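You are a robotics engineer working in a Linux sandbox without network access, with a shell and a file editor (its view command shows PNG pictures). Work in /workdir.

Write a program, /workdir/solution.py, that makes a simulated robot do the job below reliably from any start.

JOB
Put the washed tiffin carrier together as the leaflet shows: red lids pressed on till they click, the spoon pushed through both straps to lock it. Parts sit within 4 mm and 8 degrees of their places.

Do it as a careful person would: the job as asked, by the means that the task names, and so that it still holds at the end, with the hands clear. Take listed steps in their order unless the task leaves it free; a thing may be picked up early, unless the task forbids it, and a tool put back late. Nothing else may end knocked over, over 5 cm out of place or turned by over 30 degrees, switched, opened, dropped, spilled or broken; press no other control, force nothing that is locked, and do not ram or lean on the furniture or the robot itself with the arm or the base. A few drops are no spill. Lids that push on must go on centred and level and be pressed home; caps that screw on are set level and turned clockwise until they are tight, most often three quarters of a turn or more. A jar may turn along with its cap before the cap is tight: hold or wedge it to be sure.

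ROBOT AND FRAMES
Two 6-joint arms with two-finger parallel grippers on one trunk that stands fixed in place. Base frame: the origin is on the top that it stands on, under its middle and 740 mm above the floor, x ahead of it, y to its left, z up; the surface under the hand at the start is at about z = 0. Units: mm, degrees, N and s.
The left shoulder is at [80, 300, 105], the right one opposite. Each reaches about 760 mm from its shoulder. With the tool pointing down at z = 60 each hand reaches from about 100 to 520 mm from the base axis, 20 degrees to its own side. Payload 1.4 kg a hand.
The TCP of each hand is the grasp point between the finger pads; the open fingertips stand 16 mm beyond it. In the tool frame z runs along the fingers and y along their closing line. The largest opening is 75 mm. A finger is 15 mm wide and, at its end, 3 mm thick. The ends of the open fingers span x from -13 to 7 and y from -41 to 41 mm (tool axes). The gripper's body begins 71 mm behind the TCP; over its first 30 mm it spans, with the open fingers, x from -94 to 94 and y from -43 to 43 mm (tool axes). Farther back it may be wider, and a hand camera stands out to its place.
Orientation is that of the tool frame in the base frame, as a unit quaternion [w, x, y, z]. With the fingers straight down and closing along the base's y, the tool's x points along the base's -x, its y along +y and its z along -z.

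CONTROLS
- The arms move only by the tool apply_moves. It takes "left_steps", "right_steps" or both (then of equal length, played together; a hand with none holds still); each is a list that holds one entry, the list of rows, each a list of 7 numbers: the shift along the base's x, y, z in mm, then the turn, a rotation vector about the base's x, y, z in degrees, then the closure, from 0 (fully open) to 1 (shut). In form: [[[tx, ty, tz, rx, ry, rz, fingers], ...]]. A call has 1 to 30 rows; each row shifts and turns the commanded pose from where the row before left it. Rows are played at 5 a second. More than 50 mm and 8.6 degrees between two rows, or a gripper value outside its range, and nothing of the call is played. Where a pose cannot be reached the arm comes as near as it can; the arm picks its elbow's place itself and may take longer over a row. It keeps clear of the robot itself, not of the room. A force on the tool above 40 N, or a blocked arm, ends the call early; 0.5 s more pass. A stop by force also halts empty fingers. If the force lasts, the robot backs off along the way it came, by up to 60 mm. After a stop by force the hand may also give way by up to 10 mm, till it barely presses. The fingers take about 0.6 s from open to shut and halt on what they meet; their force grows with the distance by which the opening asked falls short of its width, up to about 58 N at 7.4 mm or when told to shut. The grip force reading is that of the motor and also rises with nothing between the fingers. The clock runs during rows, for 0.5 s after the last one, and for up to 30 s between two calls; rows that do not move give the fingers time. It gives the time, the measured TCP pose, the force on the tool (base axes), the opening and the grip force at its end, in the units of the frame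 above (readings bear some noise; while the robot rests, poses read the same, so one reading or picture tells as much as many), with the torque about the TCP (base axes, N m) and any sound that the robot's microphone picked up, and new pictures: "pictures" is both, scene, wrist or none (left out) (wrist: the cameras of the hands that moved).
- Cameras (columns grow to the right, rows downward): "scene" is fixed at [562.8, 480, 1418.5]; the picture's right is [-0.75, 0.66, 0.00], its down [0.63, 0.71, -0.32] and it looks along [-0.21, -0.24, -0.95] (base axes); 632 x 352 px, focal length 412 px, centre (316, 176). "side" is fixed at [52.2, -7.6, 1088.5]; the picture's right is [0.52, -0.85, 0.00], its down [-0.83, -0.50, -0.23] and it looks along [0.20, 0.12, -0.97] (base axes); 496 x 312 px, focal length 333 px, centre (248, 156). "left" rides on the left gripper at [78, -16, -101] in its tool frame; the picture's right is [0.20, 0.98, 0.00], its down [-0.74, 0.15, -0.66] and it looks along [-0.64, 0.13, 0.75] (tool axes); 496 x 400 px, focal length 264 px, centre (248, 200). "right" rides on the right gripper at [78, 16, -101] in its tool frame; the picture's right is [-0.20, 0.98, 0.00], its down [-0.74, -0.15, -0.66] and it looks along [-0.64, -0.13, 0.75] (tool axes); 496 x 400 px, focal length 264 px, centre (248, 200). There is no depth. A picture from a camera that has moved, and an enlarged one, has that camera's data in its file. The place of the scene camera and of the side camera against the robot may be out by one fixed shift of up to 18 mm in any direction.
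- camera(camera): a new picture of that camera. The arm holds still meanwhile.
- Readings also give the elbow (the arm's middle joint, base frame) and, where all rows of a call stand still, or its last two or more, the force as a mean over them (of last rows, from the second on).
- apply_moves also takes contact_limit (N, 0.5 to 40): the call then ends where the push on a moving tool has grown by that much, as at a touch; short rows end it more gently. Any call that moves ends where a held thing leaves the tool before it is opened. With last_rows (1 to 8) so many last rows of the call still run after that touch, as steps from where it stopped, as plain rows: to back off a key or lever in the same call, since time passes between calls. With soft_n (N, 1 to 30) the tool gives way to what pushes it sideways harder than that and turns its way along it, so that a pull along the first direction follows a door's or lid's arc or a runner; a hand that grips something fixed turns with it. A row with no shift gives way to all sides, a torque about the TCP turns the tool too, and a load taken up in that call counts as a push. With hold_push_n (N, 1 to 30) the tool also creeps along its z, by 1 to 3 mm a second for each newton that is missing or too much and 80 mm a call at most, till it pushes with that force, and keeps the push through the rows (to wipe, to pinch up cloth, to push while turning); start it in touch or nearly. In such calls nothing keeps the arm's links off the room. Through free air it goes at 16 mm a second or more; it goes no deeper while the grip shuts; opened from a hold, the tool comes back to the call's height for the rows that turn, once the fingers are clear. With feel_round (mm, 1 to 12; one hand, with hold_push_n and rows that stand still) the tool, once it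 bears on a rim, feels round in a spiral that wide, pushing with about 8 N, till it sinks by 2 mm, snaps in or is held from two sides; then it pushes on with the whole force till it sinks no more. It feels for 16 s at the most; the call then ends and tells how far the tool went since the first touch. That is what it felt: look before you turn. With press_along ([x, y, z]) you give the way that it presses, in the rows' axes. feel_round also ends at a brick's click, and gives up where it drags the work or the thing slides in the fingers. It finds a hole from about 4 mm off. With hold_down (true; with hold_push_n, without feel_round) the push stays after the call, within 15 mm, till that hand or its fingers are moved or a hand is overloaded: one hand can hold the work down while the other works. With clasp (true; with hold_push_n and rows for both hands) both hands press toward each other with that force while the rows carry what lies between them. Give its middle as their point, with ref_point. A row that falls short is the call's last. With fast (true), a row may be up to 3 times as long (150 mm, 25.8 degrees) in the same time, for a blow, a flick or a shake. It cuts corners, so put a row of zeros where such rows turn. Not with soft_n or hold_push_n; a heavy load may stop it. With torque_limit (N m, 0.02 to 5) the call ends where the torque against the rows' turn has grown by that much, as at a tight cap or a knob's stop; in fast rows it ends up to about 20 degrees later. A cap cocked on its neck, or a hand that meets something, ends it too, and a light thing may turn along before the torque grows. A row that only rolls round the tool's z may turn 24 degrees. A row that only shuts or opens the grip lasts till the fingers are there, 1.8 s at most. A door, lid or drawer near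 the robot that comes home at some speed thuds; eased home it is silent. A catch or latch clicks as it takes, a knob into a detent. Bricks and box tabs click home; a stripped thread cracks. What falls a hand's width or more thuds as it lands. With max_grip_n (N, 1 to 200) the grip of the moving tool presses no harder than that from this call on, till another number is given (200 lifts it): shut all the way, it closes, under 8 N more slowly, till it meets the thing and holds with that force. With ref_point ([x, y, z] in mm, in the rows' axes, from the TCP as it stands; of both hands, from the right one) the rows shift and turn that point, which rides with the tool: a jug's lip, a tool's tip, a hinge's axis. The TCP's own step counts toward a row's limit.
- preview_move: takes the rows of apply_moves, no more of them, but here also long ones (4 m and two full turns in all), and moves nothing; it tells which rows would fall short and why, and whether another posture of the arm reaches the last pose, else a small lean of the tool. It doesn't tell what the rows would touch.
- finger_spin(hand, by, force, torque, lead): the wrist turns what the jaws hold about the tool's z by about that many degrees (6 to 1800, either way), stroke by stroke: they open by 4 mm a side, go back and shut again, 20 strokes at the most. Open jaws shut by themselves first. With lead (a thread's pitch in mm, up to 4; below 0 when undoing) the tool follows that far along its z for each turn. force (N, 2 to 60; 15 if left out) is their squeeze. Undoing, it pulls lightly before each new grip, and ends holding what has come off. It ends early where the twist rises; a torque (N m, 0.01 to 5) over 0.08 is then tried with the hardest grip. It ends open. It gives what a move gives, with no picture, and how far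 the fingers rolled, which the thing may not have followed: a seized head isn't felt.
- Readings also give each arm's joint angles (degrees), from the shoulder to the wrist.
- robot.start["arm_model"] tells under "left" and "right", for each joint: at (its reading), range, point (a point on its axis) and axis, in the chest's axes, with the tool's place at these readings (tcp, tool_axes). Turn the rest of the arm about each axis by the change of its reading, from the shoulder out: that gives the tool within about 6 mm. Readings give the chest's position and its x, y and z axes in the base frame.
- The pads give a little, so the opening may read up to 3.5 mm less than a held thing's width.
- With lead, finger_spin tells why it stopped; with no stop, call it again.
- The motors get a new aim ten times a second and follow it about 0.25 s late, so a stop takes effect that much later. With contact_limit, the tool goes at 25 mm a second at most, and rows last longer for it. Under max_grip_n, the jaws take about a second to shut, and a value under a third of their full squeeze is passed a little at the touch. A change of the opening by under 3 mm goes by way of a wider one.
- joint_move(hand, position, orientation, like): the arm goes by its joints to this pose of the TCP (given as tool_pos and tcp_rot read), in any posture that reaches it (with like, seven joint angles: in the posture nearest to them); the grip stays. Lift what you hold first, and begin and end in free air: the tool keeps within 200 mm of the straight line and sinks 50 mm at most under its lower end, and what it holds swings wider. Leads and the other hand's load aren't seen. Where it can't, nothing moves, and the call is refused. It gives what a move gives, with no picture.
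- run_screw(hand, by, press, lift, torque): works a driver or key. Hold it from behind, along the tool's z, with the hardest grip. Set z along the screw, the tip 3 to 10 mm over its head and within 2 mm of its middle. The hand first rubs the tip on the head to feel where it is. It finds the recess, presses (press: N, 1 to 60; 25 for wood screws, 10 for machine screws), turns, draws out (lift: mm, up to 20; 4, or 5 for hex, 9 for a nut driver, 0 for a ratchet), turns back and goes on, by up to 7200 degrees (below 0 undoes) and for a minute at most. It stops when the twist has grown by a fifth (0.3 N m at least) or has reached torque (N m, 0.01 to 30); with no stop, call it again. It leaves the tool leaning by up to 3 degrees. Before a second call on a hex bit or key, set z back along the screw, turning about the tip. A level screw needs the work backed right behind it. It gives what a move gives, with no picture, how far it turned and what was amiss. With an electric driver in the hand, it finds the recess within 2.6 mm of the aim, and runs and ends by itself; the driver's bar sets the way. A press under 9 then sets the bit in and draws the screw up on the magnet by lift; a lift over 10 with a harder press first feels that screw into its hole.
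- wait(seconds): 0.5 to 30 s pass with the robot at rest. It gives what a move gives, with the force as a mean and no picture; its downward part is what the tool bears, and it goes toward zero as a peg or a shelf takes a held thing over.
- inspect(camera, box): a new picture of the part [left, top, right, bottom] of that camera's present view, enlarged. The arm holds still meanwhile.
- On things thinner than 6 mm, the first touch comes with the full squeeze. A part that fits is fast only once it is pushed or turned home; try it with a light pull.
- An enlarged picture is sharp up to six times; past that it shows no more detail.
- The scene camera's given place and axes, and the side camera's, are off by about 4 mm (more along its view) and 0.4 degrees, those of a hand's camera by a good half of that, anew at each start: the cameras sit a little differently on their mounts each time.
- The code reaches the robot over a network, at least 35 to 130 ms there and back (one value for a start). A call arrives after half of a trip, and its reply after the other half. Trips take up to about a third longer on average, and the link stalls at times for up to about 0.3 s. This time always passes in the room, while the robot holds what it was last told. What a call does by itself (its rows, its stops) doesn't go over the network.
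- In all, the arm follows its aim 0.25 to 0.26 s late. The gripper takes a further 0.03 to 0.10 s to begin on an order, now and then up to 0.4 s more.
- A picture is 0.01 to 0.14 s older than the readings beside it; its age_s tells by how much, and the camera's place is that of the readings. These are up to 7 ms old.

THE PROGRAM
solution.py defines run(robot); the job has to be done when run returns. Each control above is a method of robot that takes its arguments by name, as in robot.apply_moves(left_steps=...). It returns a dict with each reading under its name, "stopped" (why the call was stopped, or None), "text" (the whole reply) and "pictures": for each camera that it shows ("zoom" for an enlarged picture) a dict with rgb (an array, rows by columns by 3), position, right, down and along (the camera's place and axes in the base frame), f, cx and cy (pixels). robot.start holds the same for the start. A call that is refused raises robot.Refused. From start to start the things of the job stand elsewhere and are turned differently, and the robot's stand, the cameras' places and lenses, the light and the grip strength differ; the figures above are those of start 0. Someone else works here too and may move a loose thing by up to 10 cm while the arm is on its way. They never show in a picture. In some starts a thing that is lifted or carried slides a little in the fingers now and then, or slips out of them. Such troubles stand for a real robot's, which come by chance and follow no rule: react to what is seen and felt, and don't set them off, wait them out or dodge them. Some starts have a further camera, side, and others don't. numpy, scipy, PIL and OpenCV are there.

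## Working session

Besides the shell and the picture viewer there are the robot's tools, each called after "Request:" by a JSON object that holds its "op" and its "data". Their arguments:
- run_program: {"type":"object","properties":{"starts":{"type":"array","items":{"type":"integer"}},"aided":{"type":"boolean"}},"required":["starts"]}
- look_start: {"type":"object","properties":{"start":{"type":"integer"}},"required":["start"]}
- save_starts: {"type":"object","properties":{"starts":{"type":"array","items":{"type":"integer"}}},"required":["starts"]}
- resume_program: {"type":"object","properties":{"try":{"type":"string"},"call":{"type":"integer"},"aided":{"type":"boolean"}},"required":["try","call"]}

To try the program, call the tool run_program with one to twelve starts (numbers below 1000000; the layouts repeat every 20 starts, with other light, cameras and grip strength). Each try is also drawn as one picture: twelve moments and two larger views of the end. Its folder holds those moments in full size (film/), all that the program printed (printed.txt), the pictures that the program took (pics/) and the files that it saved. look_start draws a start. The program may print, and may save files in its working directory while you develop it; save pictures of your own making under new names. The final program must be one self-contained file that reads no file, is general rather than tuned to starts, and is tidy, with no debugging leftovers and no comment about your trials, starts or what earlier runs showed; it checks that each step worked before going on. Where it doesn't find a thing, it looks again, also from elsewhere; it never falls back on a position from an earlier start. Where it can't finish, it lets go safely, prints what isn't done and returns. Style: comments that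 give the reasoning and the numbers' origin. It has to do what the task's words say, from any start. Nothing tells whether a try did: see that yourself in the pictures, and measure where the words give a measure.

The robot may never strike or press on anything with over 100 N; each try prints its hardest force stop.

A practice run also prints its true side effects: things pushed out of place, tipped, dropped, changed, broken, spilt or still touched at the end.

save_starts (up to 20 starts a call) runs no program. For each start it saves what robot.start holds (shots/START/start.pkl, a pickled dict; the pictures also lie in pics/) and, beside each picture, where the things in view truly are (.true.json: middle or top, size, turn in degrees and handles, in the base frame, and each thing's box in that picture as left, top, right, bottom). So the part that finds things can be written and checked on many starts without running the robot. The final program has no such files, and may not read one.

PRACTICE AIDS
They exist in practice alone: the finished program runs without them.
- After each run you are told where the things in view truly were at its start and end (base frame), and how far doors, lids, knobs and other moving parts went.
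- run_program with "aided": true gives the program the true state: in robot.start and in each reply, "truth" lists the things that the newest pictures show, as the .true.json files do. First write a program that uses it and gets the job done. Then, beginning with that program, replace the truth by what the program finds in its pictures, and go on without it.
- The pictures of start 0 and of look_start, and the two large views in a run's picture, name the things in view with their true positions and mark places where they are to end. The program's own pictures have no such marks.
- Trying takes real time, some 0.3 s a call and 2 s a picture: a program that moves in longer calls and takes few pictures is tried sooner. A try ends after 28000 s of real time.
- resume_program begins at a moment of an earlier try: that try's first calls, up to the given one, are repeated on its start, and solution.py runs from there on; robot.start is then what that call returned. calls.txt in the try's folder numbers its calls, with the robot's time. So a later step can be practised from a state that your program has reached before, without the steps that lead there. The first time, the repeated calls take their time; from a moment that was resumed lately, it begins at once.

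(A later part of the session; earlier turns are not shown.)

```bash
cd /workdir && sed -n 331,620p src/h_handling.py
```

```text
        """Draw the held part out of its seat by the way that it came."""
        for distance in spaced(min(seat.misfit()[0], seat.rise), seat.rise, 18):
            self.glide(arm, seat.tool(distance), seat.point(distance))

    def pick(self, arm, part, grip):
        """Take a part; `grip` is the tool's pose in the part's axes."""
        def tool(height=0.0):
            return pose(carry(part.pose, grip[:3, 3]) + height * UP, (levelled(part.pose) @ grip)[:3, :3])

        self.rest(self.other(arm))
        if self.sights(arm, part, [arm.joints_to(tool(HOVER))])[0][0] < IN_VIEW:
            self.look_over(arm, part, arm.joints_to(tool(HOVER)))
        self.travel(arm, arm.joints_to(tool(HOVER)))
        self.set_opening(arm, part.kind.width + SPARE)
        # Just above the part the fingers can't touch it yet, whatever the first look got wrong.
        above = min(part.kind.height - carry(grip, FINGER_END)[:, 2].min() + 8, HOVER - 10)
        for height, lower, tolerance in ((HOVER, above, 2.5), (above, 3, 1.0)):
            if not self.look(arm, part, PUSHED) and self.shows(arm, part):
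                raise Lost(part)
            self.settle(arm, tool(height), tolerance)
            if any(self.glide(arm, tool(step), contact_limit=GUARD) for step in spaced(height, lower, 15)):
                raise Trouble(f"the fingers met something on their way to the {part.kind.name}")
        self.settle(arm, tool(), 1.0, tries=3)
        self.set_opening(arm, 0)
        # The pads give, so a thick part reads narrower than it is, unless something else is pinched with it.
        if not part.kind.fills(arm.width) or arm.width > max(part.kind.width, 6.5):
            arm.shunned.append(arm.joints)
            raise Trouble(f"the fingers closed to {arm.width:.1f} mm on the {part.kind.name}")
        self.leave_fixtures(part)
        seat = part.seat if part.parent else None
        self.belief.hand_over(part, arm.tool)
        self.belief.loosen(part, in_hand(PINCHED, part))
        # The pads centre the part between them, and a flat part also lies flat on them.
        self.belief.assume(arm.tool, part, grip, np.diag([0, 1 / 0.4 ** 2, 0, *np.array([1, 0, 1]) * part.kind.flat / 0.7 ** 2]))
        arm.held = part
        if seat:
            seat.hold = part.local
            self.back_out(arm, seat)
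        else:
            self.withdraw(arm, HOVER)

    # ---- setting down

    def creep(self, arm, seat, start, end, aside):
        """Move the held part on in short steps. Tells if something bore it or stood in its way."""
        back, sag = seat.back, arm.sag
        for distance in spaced(start, end, 1.2 if seat.room < 1 else 2.2):
            goal, point = seat.tool(distance, aside), seat.point(distance)
            ended, lag = self.glide(arm, goal, point, seat.slack), -arm.miss(goal, point)[0] @ back
            # Far from the fingers, little force is enough to turn the soft wrist; then only the lag tells.
            if ended or lag > (1 if arm.force @ back > seat.drag + BORNE else 3.2):
                arm.sag = sag
                return True
        return False

    def press(self, arm):
        """Push straight down, by aiming ever deeper, till there is a click or far more force than one takes."""
        for _ in range(8):
            deeper = joints_for(arm.side, shifted(tool_pose(arm.side, arm.aim), -1.5 * UP))
            if arm.force[2] > (12 if "snap" in self.heard else 24) or self.play(arm, [deeper]):
                break
        return "snap" in self.heard

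    def enter(self, arm, seat, gate):
        """Bring the held part from just before a gate through it; after the last one, to its place.

        Returns how far it then is from its place.
        """
        home, watched, aside = gate < 10, seat.focus is not None, np.eye(4)
        for attempt in range(seat.attempts):
            self.look_at_seat(arm, seat)
            self.settle(arm, seat.tool(gate + 3, aside), max(seat.room / 2, 0.5), seat.point(gate + 3), seat.slack)
            self.heard = ""
            borne = self.creep(arm, seat, gate + 3, -4 if home else gate - seat.depth, aside)
            if seat.base is self.room or not (borne or home or watched):
                return gate - seat.depth
            for part in seat.base.lineage:
                self.belief.loosen(part, JOSTLED)
            if seat.clicks:
                if self.press(arm):
                    return 0.0
            else:
                self.look_at_seat(arm, seat)
                along, _, lean, _ = seat.misfit()
                say("   enter", gate, attempt, borne, np.array(seat.misfit()), step_between(np.eye(4), seat.off()))
                if along < (1.6 if home else gate - seat.depth + 2.5) and (watched or lean < 2.5):
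                    return along
            aside = seat.next_trial(attempt + 1)
            self.glide(arm, seat.tool(gate + 3), seat.point(gate + 3))
        raise Trouble(f"the {seat.kind.name} doesn't go into its place")

    def advance(self, arm, seat, start, end):
        """Bring the held part on along its way, where nothing should hold it up."""
        for distance in spaced(start, end, 25 if end > seat.gates[0] else 18):
            if self.glide(arm, seat.tool(distance), seat.point(distance), seat.slack, contact_limit=GUARD):
                raise Trouble(f"the {seat.kind.name} met something on its way in")
            if distance > seat.gates[0]:
                seat.drag = np.clip(arm.force @ seat.back, seat.drag, 10)
            if seat.focus is not None and distance < seat.gates[0]:
                # The stack tips at less force than the arm can feel, so it is watched instead.
                self.look_at_seat(arm, seat)
                if seat.misfit()[0] > distance + 5:
                    raise Trouble(f"the {seat.kind.name} sticks on its way in")

    def bring_in(self, arm, seat):
        """Take the held part through all gates. If that fails, back out by the same way."""
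        distance = seat.rise
        try:
            self.look_at_seat(arm, seat)
            self.settle(arm, seat.tool(distance), 2.0, seat.point(distance))
            for gate in seat.gates:
                self.advance(arm, seat, distance, gate + (5 if seat.swerve else 3))
                distance = self.enter(arm, seat, gate)
            if seat.gates[-1] >= 10:
                self.advance(arm, seat, distance, seat.early)
                self.settle(arm, seat.tool(seat.early), 1.2, seat.point(seat.early), tries=3)
        except Trouble:
            if arm.held:
                self.back_out(arm, seat)
            raise

    def let_go(self, arm, seat):
        """Leave the held part where it is."""
        part, arm.sag = arm.held, np.zeros(6)
        self.play(arm, [arm.joints])  # it neither presses nor carries now, or the hand would jump as it opens
        arm.held, part.seat = None, seat
        self.belief.hand_over(part, None if seat.base is self.room else seat.base)
        if part.kind.flat and seat.base is self.room:
            # On its edge, a divider rights itself from a lean of up to 6 degrees. The fingers keep it within
            # that: barely open, they slide down almost to the table and wait there till it stands still.
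            self.set_opening(arm, part.kind.width + 1.6)
            depth = carry(arm.tool.pose, FINGER_END)[:, 2].min() - seat.pose[2, 3] - 4
            self.glide(arm, shifted(arm.tool.pose, -depth * UP))
            self.pause()
            self.set_opening(arm, 30)
        else:
            self.set_opening(arm, max(arm.width, part.kind.width) + LET_GO)
        self.settle_part(seat)

    def place(self, arm, seat):
        """Bring the held part to its place, leave it there and check it."""
        part = seat.part = arm.held
        seen = self.look_at_held(self.photograph(arm, part), arm, part)
        if not seen and self.shows(arm, part) and seat.base is not self.room:
            raise Trouble(f"the {part.kind.name} isn't seen in the hand")
        self.rest(self.other(arm))
        self.choose_way(arm, seat)
        if seat.base is not self.room:
            self.look_over(arm, seat.base, arm.joints_to(seat.tool(seat.rise)))
            self.choose_way(arm, seat)
        self.travel(arm, arm.joints_to(seat.tool(seat.rise)))
        post, self.watcher = None if seat.focus is None else self.watch_post(arm, seat), None
        if post is not None:
            self.watcher = self.other(arm)
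            self.travel(self.watcher, post)
        self.bring_in(arm, seat)
        self.let_go(arm, seat)
        self.rest(self.other(arm))
        self.withdraw(arm, HOVER)
        if not seat.clicks:
            self.check_seat(arm, seat)

    def choose_way(self, arm, seat):
        eases = self.rate_seat(arm, seat, inverse(seat.part.local)[None])[:, 0]
        if not np.isfinite(eases.max()):
            raise Trouble(f"the {seat.kind.name} sits badly in the hand")
        seat.choice, seat.ease = np.argmax(eases), eases.max()
        seat.hold = seat.rated_hold = seat.part.local
        say("   way", int(np.argmax(eases)), seat.way[1], eases.max())

    def follow_hold(self, arm, seat):
        """The hand makes up for a part that has slid in it, as long as it then stays clear of things."""
        hold = seat.part.local
        if norm(step_between(inverse(seat.rated_hold), inverse(hold)).reshape(2, 3)).max() > 3:
            say("   slid", step_between(inverse(seat.rated_hold), inverse(hold)))
            if self.rate_seat(arm, seat, inverse(hold)[None])[seat.choice, 0] < min(seat.ease, 2) - 2:
                raise Trouble(f"the {seat.kind.name} has slid too far in the hand")
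            seat.rated_hold = hold
        seat.hold = hold

    def settle_part(self, seat):
        """A part that is let go sinks onto its seat, somewhere within the room that it has there."""
        part, home = seat.part, seat.pose @ seat.on_way(seat.way, 0)
        if part.parent is not None:
            home = inverse(levelled(part.parent.pose)) @ home
        self.belief.reset(part, part.parent, home, seat.room / 2, seat.room / 2, 0.4, 0.3, 0.3, 1.0)

    def check_seat(self, arm, seat):
        part = seat.part
        seen = self.shows(arm, part) and self.look(arm, part, seat.play)
        for view in () if seen else self.views_of(arm, part, arm.joints)[:9:4]:
            self.travel(arm, view)
            picture = self.photograph(arm, *part.lineage)
            if part.parent is not None:
                self.look_at_stack(arm, picture, part.parent, BRUSHED, but=part)
            if self.see(picture, arm.camera, part, seat.play):
                seen = True
                break
        say("   after", bool(seen), np.array(seat.misfit()))
        if not seen:
            raise Lost(part)
        if seat.base is not self.room and not seat.is_filled():
            raise Trouble(f"the {part.kind.name} doesn't sit right")

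    # ---- choosing

    def stands(self, part):
        """Poses at which a part may be left for a while, with room round them and near both arms; the best first."""
        kind = part.kind
        others = Shape(*self.stand, Placed(self.room.shape.solids[0], self.room.pose),
                       *[other.solid for other in self.parts if not other.rides_on(part)])
        spots = np.array([(x, y, 0.0) for x in range(130, 520, 20) for y in range(-260, 261, 20)])
        if kind is SPOON:
            # The fingers have to reach below its bowl, so its neck is laid across a tray's rim.
            places = np.array([levelled(tray.pose) @ upright(*point[:2], TRAY_RIM + SHAFT / 2, 90 * tangent[0] + yaw)
                               for tray in self.trays for point, tangent in zip(tray.shape.points[3::5], tray.shape.tangents[3::5])
                               for yaw in (-40, 0, 40, 140, 180, 220)]) @ pose((-SPOON_NECK, 0, 0))
            outlines = carry(places, kind.plan[::8])
            gaps = np.array([others.distance(outline).min() for outline in outlines])
            gaps[self.floor_at(outlines[:, norm(kind.plan[::8] - (SPOON_NECK, 0, 0)) > 30])[1].min(axis=1) < 8] = 0
            rests = [other.pose for other in self.parts if other.kind is RESTS and other.parent is None]
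            places, gaps = np.array([*rests, *places]), np.append([70] * len(rests), gaps)
        else:
            spots[:, 2], from_rim = self.floor_at(spots)
            gaps = np.minimum(others.distance(spots + 4 * UP), others.distance(spots + 25 * UP)) - kind.radius - 6
            gaps[from_rim < kind.radius + 6] = 0
            yaws = range(0, kind.period, 30) if kind.period else [0]
            places, gaps = np.array([upright(*spot, yaw) for spot in spots for yaw in yaws]), np.repeat(gaps, len(yaws))
        worths = np.minimum(gaps, 70) - norm(places[:, :2, 3] - (280, 0)) / 6
        return places[[k for k in np.argsort(-worths, kind="stable") if gaps[k] > 12]]

    def table_seat(self, kind, place):
        in_room = inverse(self.room.pose) @ place
        return Seat(kind, self.room, in_room[:3, 3], (3,), 4.0, yaw=yaw_of(in_room))

    def rate_picks(self, part, at=None):
        """Ease for each arm, turn and grip."""
        return np.array([self.rate_pick(arm, part, at) for arm in self.arms])

    def move_aside(self, part, lack_at, to_beat=np.inf):
        """Stand a part at a better place, if there is one; `lack_at` tells how much a place leaves to be wished."""
        kind, picks, best = part.kind, self.rate_picks(part), (to_beat,)
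        lacks = shortfall(picks.max(axis=1) - kind.costs, AMPLE / 2)
        for count, place in enumerate(self.stands(part)[:150] if np.isfinite(lacks.min()) else ()):
            lack = lack_at(place)
            if lack < best[0]:
                totals = lack + lacks + np.maximum(AMPLE / 2 - self.rate_picks(part, place).max(axis=1), 0)
                if totals.min() < best[0]:
                    best = (totals.min(), *np.unravel_index(np.argmin(totals + kind.costs / 10), totals.shape), place)
            if len(best) > 1 and best[0] < 0.5 + count / 12:  # the longer the search, the less it asks
                break
        if len(best) == 1:
            return False
        _, hand, grip, place = best
        say("move", kind.name, self.arms[hand].name, best[0], place[:3, 3], yaw_of(place), count)
        self.pick(self.arms[hand], part, kind.turns[np.argmax(picks[hand, :, grip])] @ kind.grips[grip])
        self.place(self.arms[hand], self.table_seat(kind, place))
        return True

    def fetch(self, seat, parts):
        """Take one of these parts with a hand and a grip that can also bring it to the seat.

        Where no hand can do both well, the part is first stood where one can.
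        """
        def lack_at(place):
            return (lacks + np.maximum(AMPLE / 2 - self.rate_picks(part, place).max(axis=1), 0)).min()

        kind = seat.kind
        for moves in range(3):
            eases = np.array([self.rate_seat(arm, seat, kind.grips, parts if len(parts) == 1 else ()).max(axis=0) - kind.costs
                              for arm in self.arms])
            if not np.isfinite(eases.max()):
                raise Trouble(f"no hand can bring the {kind.name} to its place")
            lacks, choices = shortfall(eases, AMPLE / 2 if seat.room > 1 else AMPLE), []
            for part in parts:
                picks = self.rate_picks(part)
                totals = lacks + shortfall(picks.max(axis=1), AMPLE / 2)
                worths = (2 * eases + picks.max(axis=1)) / 20 - totals
                hand, grip = np.unravel_index(np.argmax(worths), worths.shape)
                choices.append((worths[hand, grip], picks.max(), totals[hand, grip], part, self.arms[hand],
                                kind.turns[np.argmax(picks[hand, :, grip])] @ kind.grips[grip]))
            *_, lack, part, arm, grip = max(choices, key=lambda choice: choice[:2])
            say("fetch", kind.name, arm.name, "lack", lack, "seat", eases.max(axis=1), part.place, "tilt", 180 - lean_of(grip), grip[:3, 3])
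            if lack > 2 and (not moves or lack == np.inf) and self.move_aside(part, lack_at, lack - 1.5):
                continue
            if lack < np.inf:
                self.pick(arm, part, grip)
                return arm
            break
        raise Trouble(f"no hand gets a good hold on the {kind.name}") if part.confirmed else Lost(part)
```

```bash
cd /workdir && cat src/i_job.py src/j_run.py src/d_kinds.py; sed -n 258,268p src/f_cell.py
```

```text
# ======================================================================================
# The job
# ======================================================================================

THINGS = (YELLOW_TRAY, CREAM_TRAY, FRAME, TWO_WELL_TIN, TWO_WELL_TIN, GROOVED_TIN, *[POT] * 4, *[POT_LID] * 4,
          LONG_DIVIDER, SHORT_DIVIDER, FLAT_LID, KNOB_LID, HANDLE, SPOON)
HANDLE_LEVEL = 163.0  # the top of the knob, on which the handle's plate lies


def follow_leaflet(frame, put):
    """Go through the leaflet's steps. `put` fills a seat, and returns the part that is then in it."""
    def tier(kind, below):
        step = 4.0 if below is frame else below.kind.height - TIN_FOOT
        level = below.place[2] - frame.place[2] + step
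        # Its body has to go between the straps, a tin's prongs have to take them between them, and its foot has to nest.
        passes = (TIN_FOOT,) if kind is KNOB_LID else (TIN_FOOT, kind.height - 14)
        gates = [STRAP_TOP - level - height for height in passes] + [6]
        return put(Tier(kind, below, (0, 0, step), gates, 1.6, STRAP_TOP + 10 - level, frame))

    def fill(tin):
        pots = [put(Seat(POT, tin, (0, side * WELL, TIN_FLOOR), (3,), 2.2, 65)) for side in BOTH]
        for side, pot in zip(BOTH, pots):
            # A lid would pass the tin's rim with only 2 mm to spare, so it comes down nearer to the middle.
            put(Seat(POT_LID, pot, (0, 0, POT_HEIGHT - POT_LID_SKIRT), (8,), 1.2, guide=tin, swerve=-2.5 * side))
        return tin

    deep = tier(GROOVED_TIN, fill(tier(TWO_WELL_TIN, frame)))
    floor = (0, 0, TIN_FLOOR)
    put(Grooves(LONG_DIVIDER, deep, floor, (GROOVE_TOP - TIN_FLOOR,), 0.7, 72, early=9))
    put(Grooves(SHORT_DIVIDER, deep, floor, (GROOVE_TOP - TIN_FLOOR, DIVIDER_HEIGHT / 2), 0.7, 72, yaw=90, early=6))
    put(Seat(FLAT_LID, deep, (0, 0, TIN_FLOOR + DIVIDER_HEIGHT), (25, 3), 1.9, 115))  # from above the straps
    tier(KNOB_LID, fill(tier(TWO_WELL_TIN, deep)))
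    put(Seat(HANDLE, frame, (0, 0, HANDLE_LEVEL), (STRAP_TOP - HANDLE_LEVEL, 3), 1.6, 35))
    gates = [strap - SPOON_TIP - Windows.HOME for strap in (STRAP_OUT, -STRAP_IN)]
    put(Windows(SPOON, frame, (0, 0, WINDOW_LOW + SHAFT / 2), gates, 1.5, gates[0] + 22, early=0.1))


class Job(Handling):
    def __init__(self, robot):
        super().__init__(robot)
        self.undone = list(THINGS[3:])

    def clear_hands(self):
        """Open the empty hands that are down among the things, and raise them."""
        for arm in self.arms:
            if arm.tool.place[2] < 260:
                with contextlib.suppress(Trouble):  # if it can't rise, the next move plans its own way out
                    if not arm.held and arm.opening < arm.width + 1:
                        self.set_opening(arm, arm.width + LET_GO)
                    self.withdraw(arm, 40)

    def persist(self, step, *arguments):
        """Do a step; if something goes amiss, find out how things stand now and do it again."""
        trouble = None
        for attempt in range(8):
            try:
                if trouble:
                    self.clear_hands()
                    if isinstance(trouble, Lost):
                        self.refind(trouble.part)
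                    elif attempt % 2 == 0:
                        self.put_down()
                return step(*arguments)
            except Trouble as error:
                trouble = error
                say("TROUBLE", error)
        raise trouble

    def put_down(self):
        """Stand a held part on the table, so that it can be taken anew."""
        for arm in self.arms:
            if arm.held:
                best, most = None, -np.inf
                for place in self.stands(arm.held):
                    seat = self.table_seat(arm.held.kind, place)
                    ease = self.rate_seat(arm, seat, inverse(arm.held.local)[None]).max()
                    if ease > most:
                        best, most = seat, ease
                    if most > 0:
                        break
                if best is None:
                    raise Trouble(f"there is no place to put the {arm.held.kind.name} down")
                self.place(arm, best)

    def put(self, seat):
        def step():
            if seat.base.footing in self.missing:
                self.known(FRAME)
            arm = next((arm for arm in self.arms if arm.held), None)
            askew = seat.part in self.parts and seat.part.parent is seat.base
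            self.place(arm or self.fetch(seat, [seat.part] if askew else self.known(seat.kind)), seat)
            return seat.part

        part = self.persist(step)
        self.undone.remove(seat.kind)
        for arm in self.arms:
            arm.shunned.clear()
        return part

    def learn_arm(self, arm):
        frame = self.known(FRAME)[0]
        self.rest(self.other(arm))
        self.calibrate(arm, frame)
        return frame

    def rehearse(self, place, tolls):
        """What the hardest step would lack if the frame stood at this place. `tolls` holds one for each kind and arm."""
        def put(seat):
            if seat.kind in tolls:
                eases = np.array([self.rate_seat(arm, seat, seat.kind.grips) - seat.kind.costs - toll
                                  for arm, toll in zip(self.arms, tolls[seat.kind])])
                lacks.append(AMPLE * (seat.kind is not LONG_DIVIDER) - eases.max())  # it passes close by a strap anywhere
                if seat.focus is not None and max(lacks) < AMPLE:
                    hand, seat.choice, grip = np.unravel_index(np.argmax(eases), eases.shape)
                    seat.hold = inverse(seat.kind.grips[grip])
                    seat.part = Part(seat.kind, self.arms[hand].tool, seat.hold)
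                    lacks.append(AMPLE * (self.watch_post(self.arms[hand], seat) is None))
            self.parts.append(Part(seat.kind, seat.base, inverse(seat.base.pose) @ seat.pose @ seat.on_way(seat.way, 0)))
            return self.parts[-1]

        real, self.parts, lacks = self.parts, [Part(FRAME, None, place)], [0.0]
        follow_leaflet(self.parts[0], put)
        self.parts = real
        say("rehearse", place[:3, 3], round(yaw_of(place)), np.array(lacks))
        return max(lacks)

    def site_frame(self):
        """Leave the frame where it stands, unless a later step would be hard or out of reach there."""
        self.put_down()
        frame, tolls = self.known(FRAME)[0], {}
        # Small parts are easily passed from hand to hand; for a large one there may be no room on the table.
        for kind in (TWO_WELL_TIN, GROOVED_TIN, KNOB_LID, LONG_DIVIDER, SHORT_DIVIDER, HANDLE, SPOON):
            takes = self.rate_picks(self.known(kind)[0]).max(axis=(1, 2)) > 0
            tolls[kind] = np.where(takes, 0, 6 if kind.circle else 0.5)
        lack = self.rehearse(frame.pose, tolls)
        if lack > AMPLE / 2:
            self.move_aside(frame, lambda place: self.rehearse(place, tolls), lack - 1.5)
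        return frame

    def prepare(self):
        self.survey(THINGS)
        for arm in self.arms:
            self.persist(self.learn_arm, arm)
        return self.persist(self.site_frame)

    def assemble(self, frame):
        follow_leaflet(frame, self.put)
        for arm in self.arms:
            self.rest(arm)

    def give_up(self):
        """Leave the hands empty and clear, as far as that can be done."""
        for step in (self.clear_hands, self.put_down, *[functools.partial(self.rest, arm) for arm in self.arms]):
            with contextlib.suppress(Trouble):
                step()


def run(robot):
    job = Job(robot)
    try:
        job.assemble(job.prepare())
        print("The tiffin carrier is put together and locked.")
    except (Trouble, Missing, robot.Refused) as reason:
        job.give_up()
        print(f"Not done, because {reason}. Still to be put in: {', '.join(kind.name for kind in job.undone) or 'nothing'}.")

# ======================================================================================
# The kinds of parts, and the ways to take hold of them
# ======================================================================================

FINGER_END = np.array([(7, 0, 16), (-5, 0, 16)], float)  # the two corners of a fingertip


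def pinch(x, y, low, heading, tilt):
    """The tool's pose that has the pads at x, y and the fingers' lowest corner at the level `low`."""
    turn = hand_turn(heading, tilt)
    pad = carry(turn, (0, 0, 9))
    return shifted(turn, (x - pad[0], y - pad[1], low - carry(turn, FINGER_END)[:, 2].min()))


class Kind:
    """A kind of thing.

    It looks the same after a turn by `period` (0 if it is round), and its edges at the height
    `level` make up its outline from above. `grips` are tool poses in its axes, each with a cost
    (mm of clearance worth giving for it); between the pads it is `width` wide, or `thinnest`.
    """

    def __init__(self, name, shape, period, level=0.0, width=0.0, grips=(), colour=None, thinnest=None):
        self.name, self.shape, self.period, self.level = name, shape, period, level
        self.width, self.thinnest, self.colour = width, thinnest or width, colour
        self.flat = np.ptp(shape.bounds[:, 1]) < 4
        self.turns = np.array([upright(0, 0, 0, yaw) for yaw in range(0, 360, period or 12)])
        self.grips = np.array([grip for grip, _ in grips])
        self.costs = np.array([cost for _, cost in grips])
        self.balls = balls_round(shape, 5.0) if grips else None
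        self.height = shape.bounds[1, 2]
        self.radius = norm(shape.points[:, :2]).max(initial=0)
        points, tangents, labels = shape.edges_seen_from(np.array([1.0, 1.0, 1e5]))
        top, radii = (np.abs(points[:, 2] - level) < 1.3) & (np.abs(tangents[:, 2]) < 0.1), norm(points[:, :2])
        self.circle = top.any() and np.ptp(radii[top]) < 3.5
        if self.circle:
            top &= radii > radii[top].max() - 0.5  # an inner edge may be lost in glare
        self.plan, self.plan_tangents, self.plan_labels = points[top] * (1, 1, 0), tangents[top], labels[top]

    def fills(self, opening):
        """Whether shut fingers that stop at this opening hold the thing; the pads give by up to 3.5 mm."""
        return max(self.thinnest - 4.5, 0.8) < opening < self.width + 4

    def covers(self, points):
        """Which of these points lie above or below the thing."""
        low, high = self.shape.bounds[:, :2]
        return norm(points[:, :2]) < high[1] if self.circle else ((points[:, :2] > low) & (points[:, :2] < high)).all(axis=1)


def round_grips(*lows):
    return [(pinch(0, 0, low, 0, tilt), abs(tilt - 15) / 25 + extra)
            for low, extra in lows for tilt in (-20, -10, 0, 10, 20, 30, 38, 46)]


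def lid_grips():
    """In a tray's corner there is room for the fingers only above its rim, which leaves them the lid's top edge."""
    return round_grips((2.5, 0)) + [(pinch(0, 0, TRAY_RIM - TRAY_FLOOR + 1, 0, tilt), 5) for tilt in (-8, 0, 8)]


def rim_grips(height):
    """Across the wall. A tilted fin lies less far along the curved wall than an upright one."""
    middle = (TIN_RADIUS + TIN_INSIDE) / 2
    return [(pinch(middle * np.cos(np.radians(angle)), middle * np.sin(np.radians(angle)), height - 17, angle + way, tilt),
             abs(tilt - 28) / 10)
            for angle in range(30, 151, 12) for way in (-90, 90) for tilt in (10, 20, 28, 36, 44)]


def strap_grips():
    return [(pinch((STRAP_IN + STRAP_OUT) / 2, 0, 150, heading, tilt), abs(tilt - 30) / 20)
            for heading in (-90, 90) for tilt in (0, 10, 20, 30, 40, 50)]


def divider_grips():
    return [(pinch(x, 0, DIVIDER_HEIGHT - 10, 0, tilt), abs(x) / 20 + abs(tilt - 15) / 25)
            for x in (-30, -26, -22, -18, -10, 0, 12) for tilt in (0, 7, 10, 13, 16, 20, 26, 34, 42)]


def bar_grips():
    """The bar is round, so the hand may also lean round it, which takes the wrist away from a wall."""
    bar = pose((0, 0, 48))
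    return [(bar @ pose(turn=(roll, 0, 0)) @ inverse(bar) @ pinch(x, 0, 37, 0, tilt), abs(x) / 10 + abs(tilt - 25) / 25 + abs(roll) / 7)
            for x, roll in ((-24, 0), (-12, 0), (0, 0), (12, 0), (0, -14), (0, 14)) for tilt in (0, 10, 20, 28, 36, 44, 52)]


def spoon_grips():
    """Across the bowl, which stays outside the straps; from behind it, the camera looks along the shaft.

    Grips across the shaft serve to move it, the shallow ones where it lies flat on the table.
    """
    bowl = [(pinch(SPOON_BOWL + 2, 0, -5.8, heading, tilt), abs(tilt - 25) / 25 + extra)
            for heading, extra in ((180, 0), (0, 4)) for tilt in (-10, 0, 10, 18, 26, 34, 42)]
    return bowl + [(pinch(x, 0, low, heading, tilt), abs(x - 5) / 60 + abs(tilt) / 40 + extra) for x in (-45, -20, 5)
                   for heading in (0, 180) for low, tilt, extra in ((-5.5, 0, 0), (-5.5, 15, 0), (-6.5, 30, 0), (-2, 0, 1.5))]


# Hue, its spread (degrees) and least saturation.
RED, ORANGE, YELLOW, GREEN = (358, 14, 0.35), (23, 12, 0.35), (45, 12, 0.45), (125, 35, 0.25)

FRAME = Kind("frame", frame_shape(), 180, 7.7, STRAP_OUT - STRAP_IN, strap_grips())
TWO_WELL_TIN = Kind("two-well tin", well_tin_shape(), 180, WELL_TIN, 2.6, rim_grips(WELL_TIN))
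GROOVED_TIN = Kind("deep tin", deep_tin_shape(), 180, DEEP_TIN, 2.6, rim_grips(DEEP_TIN))
POT = Kind("pot", pot_shape(), 0, POT_HEIGHT, 45, round_grips((POT_HEIGHT - 14, 0), (POT_HEIGHT - 9, 1.5)))
POT_LID = Kind("red lid", pot_lid_shape(), 0, POT_LID_HEIGHT, 52, lid_grips(), RED)
LONG_DIVIDER = Kind("long divider", divider_shape(104, True), 180, DIVIDER_HEIGHT, 3, divider_grips(), GREEN)
SHORT_DIVIDER = Kind("short divider", divider_shape(92, False), 180, DIVIDER_HEIGHT, 3, divider_grips(), ORANGE)
FLAT_LID = Kind("flat lid", lid_shape(55.5, 0, 2, 7.8, 4.5, 12.8, 14), 0, 2, 15.6, round_grips((4.5, 0)))
KNOB_LID = Kind("knobbed lid", lid_shape(60.5, TIN_FOOT, 8, 15.6, 9.4, 19.6, 21), 0, 8, 31.2, round_grips((10.5, 0)))
HANDLE = Kind("handle", handle_shape(), 180, 4, 16, bar_grips())
SPOON = Kind("spoon", spoon_shape(), 360, 1, 27, spoon_grips(), thinnest=9)
HOLDER, RESTS = Kind("holder", holder_shape(), 180), Kind("spoon rests", rests_shape(), 360)
CREAM_TRAY = Kind("cream tray", tray_shape(165, 190), 180, TRAY_RIM)
YELLOW_TRAY = Kind("yellow tray", tray_shape(165, 170), 180, TRAY_RIM, colour=YELLOW)
ROOM = Kind("room", room_shape(), 360)
            eyes.append(carry(inverse(part.pose), arm.camera.place))
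        arm.links.set_joints(present)
        return np.array(shares), np.reshape(eyes, (-1, 3))

    def views_of(self, arm, part, near):
        """Postures from which a part shows well and from close by, the best first; `near` is where the arm goes next."""
        tool, reach = tool_pose(arm.side, near), self.reach_on_the_way(arm)
        back = unit(tool[:3, 0] * (1, 1, 0))
        views = joints_for(arm.side, np.array([shifted(tool, far * back + up * UP)
                                               for far in (50, 100, 160) for up in (-30, 0, 40)]))
        views = views[reach.room(views) > 2]
```

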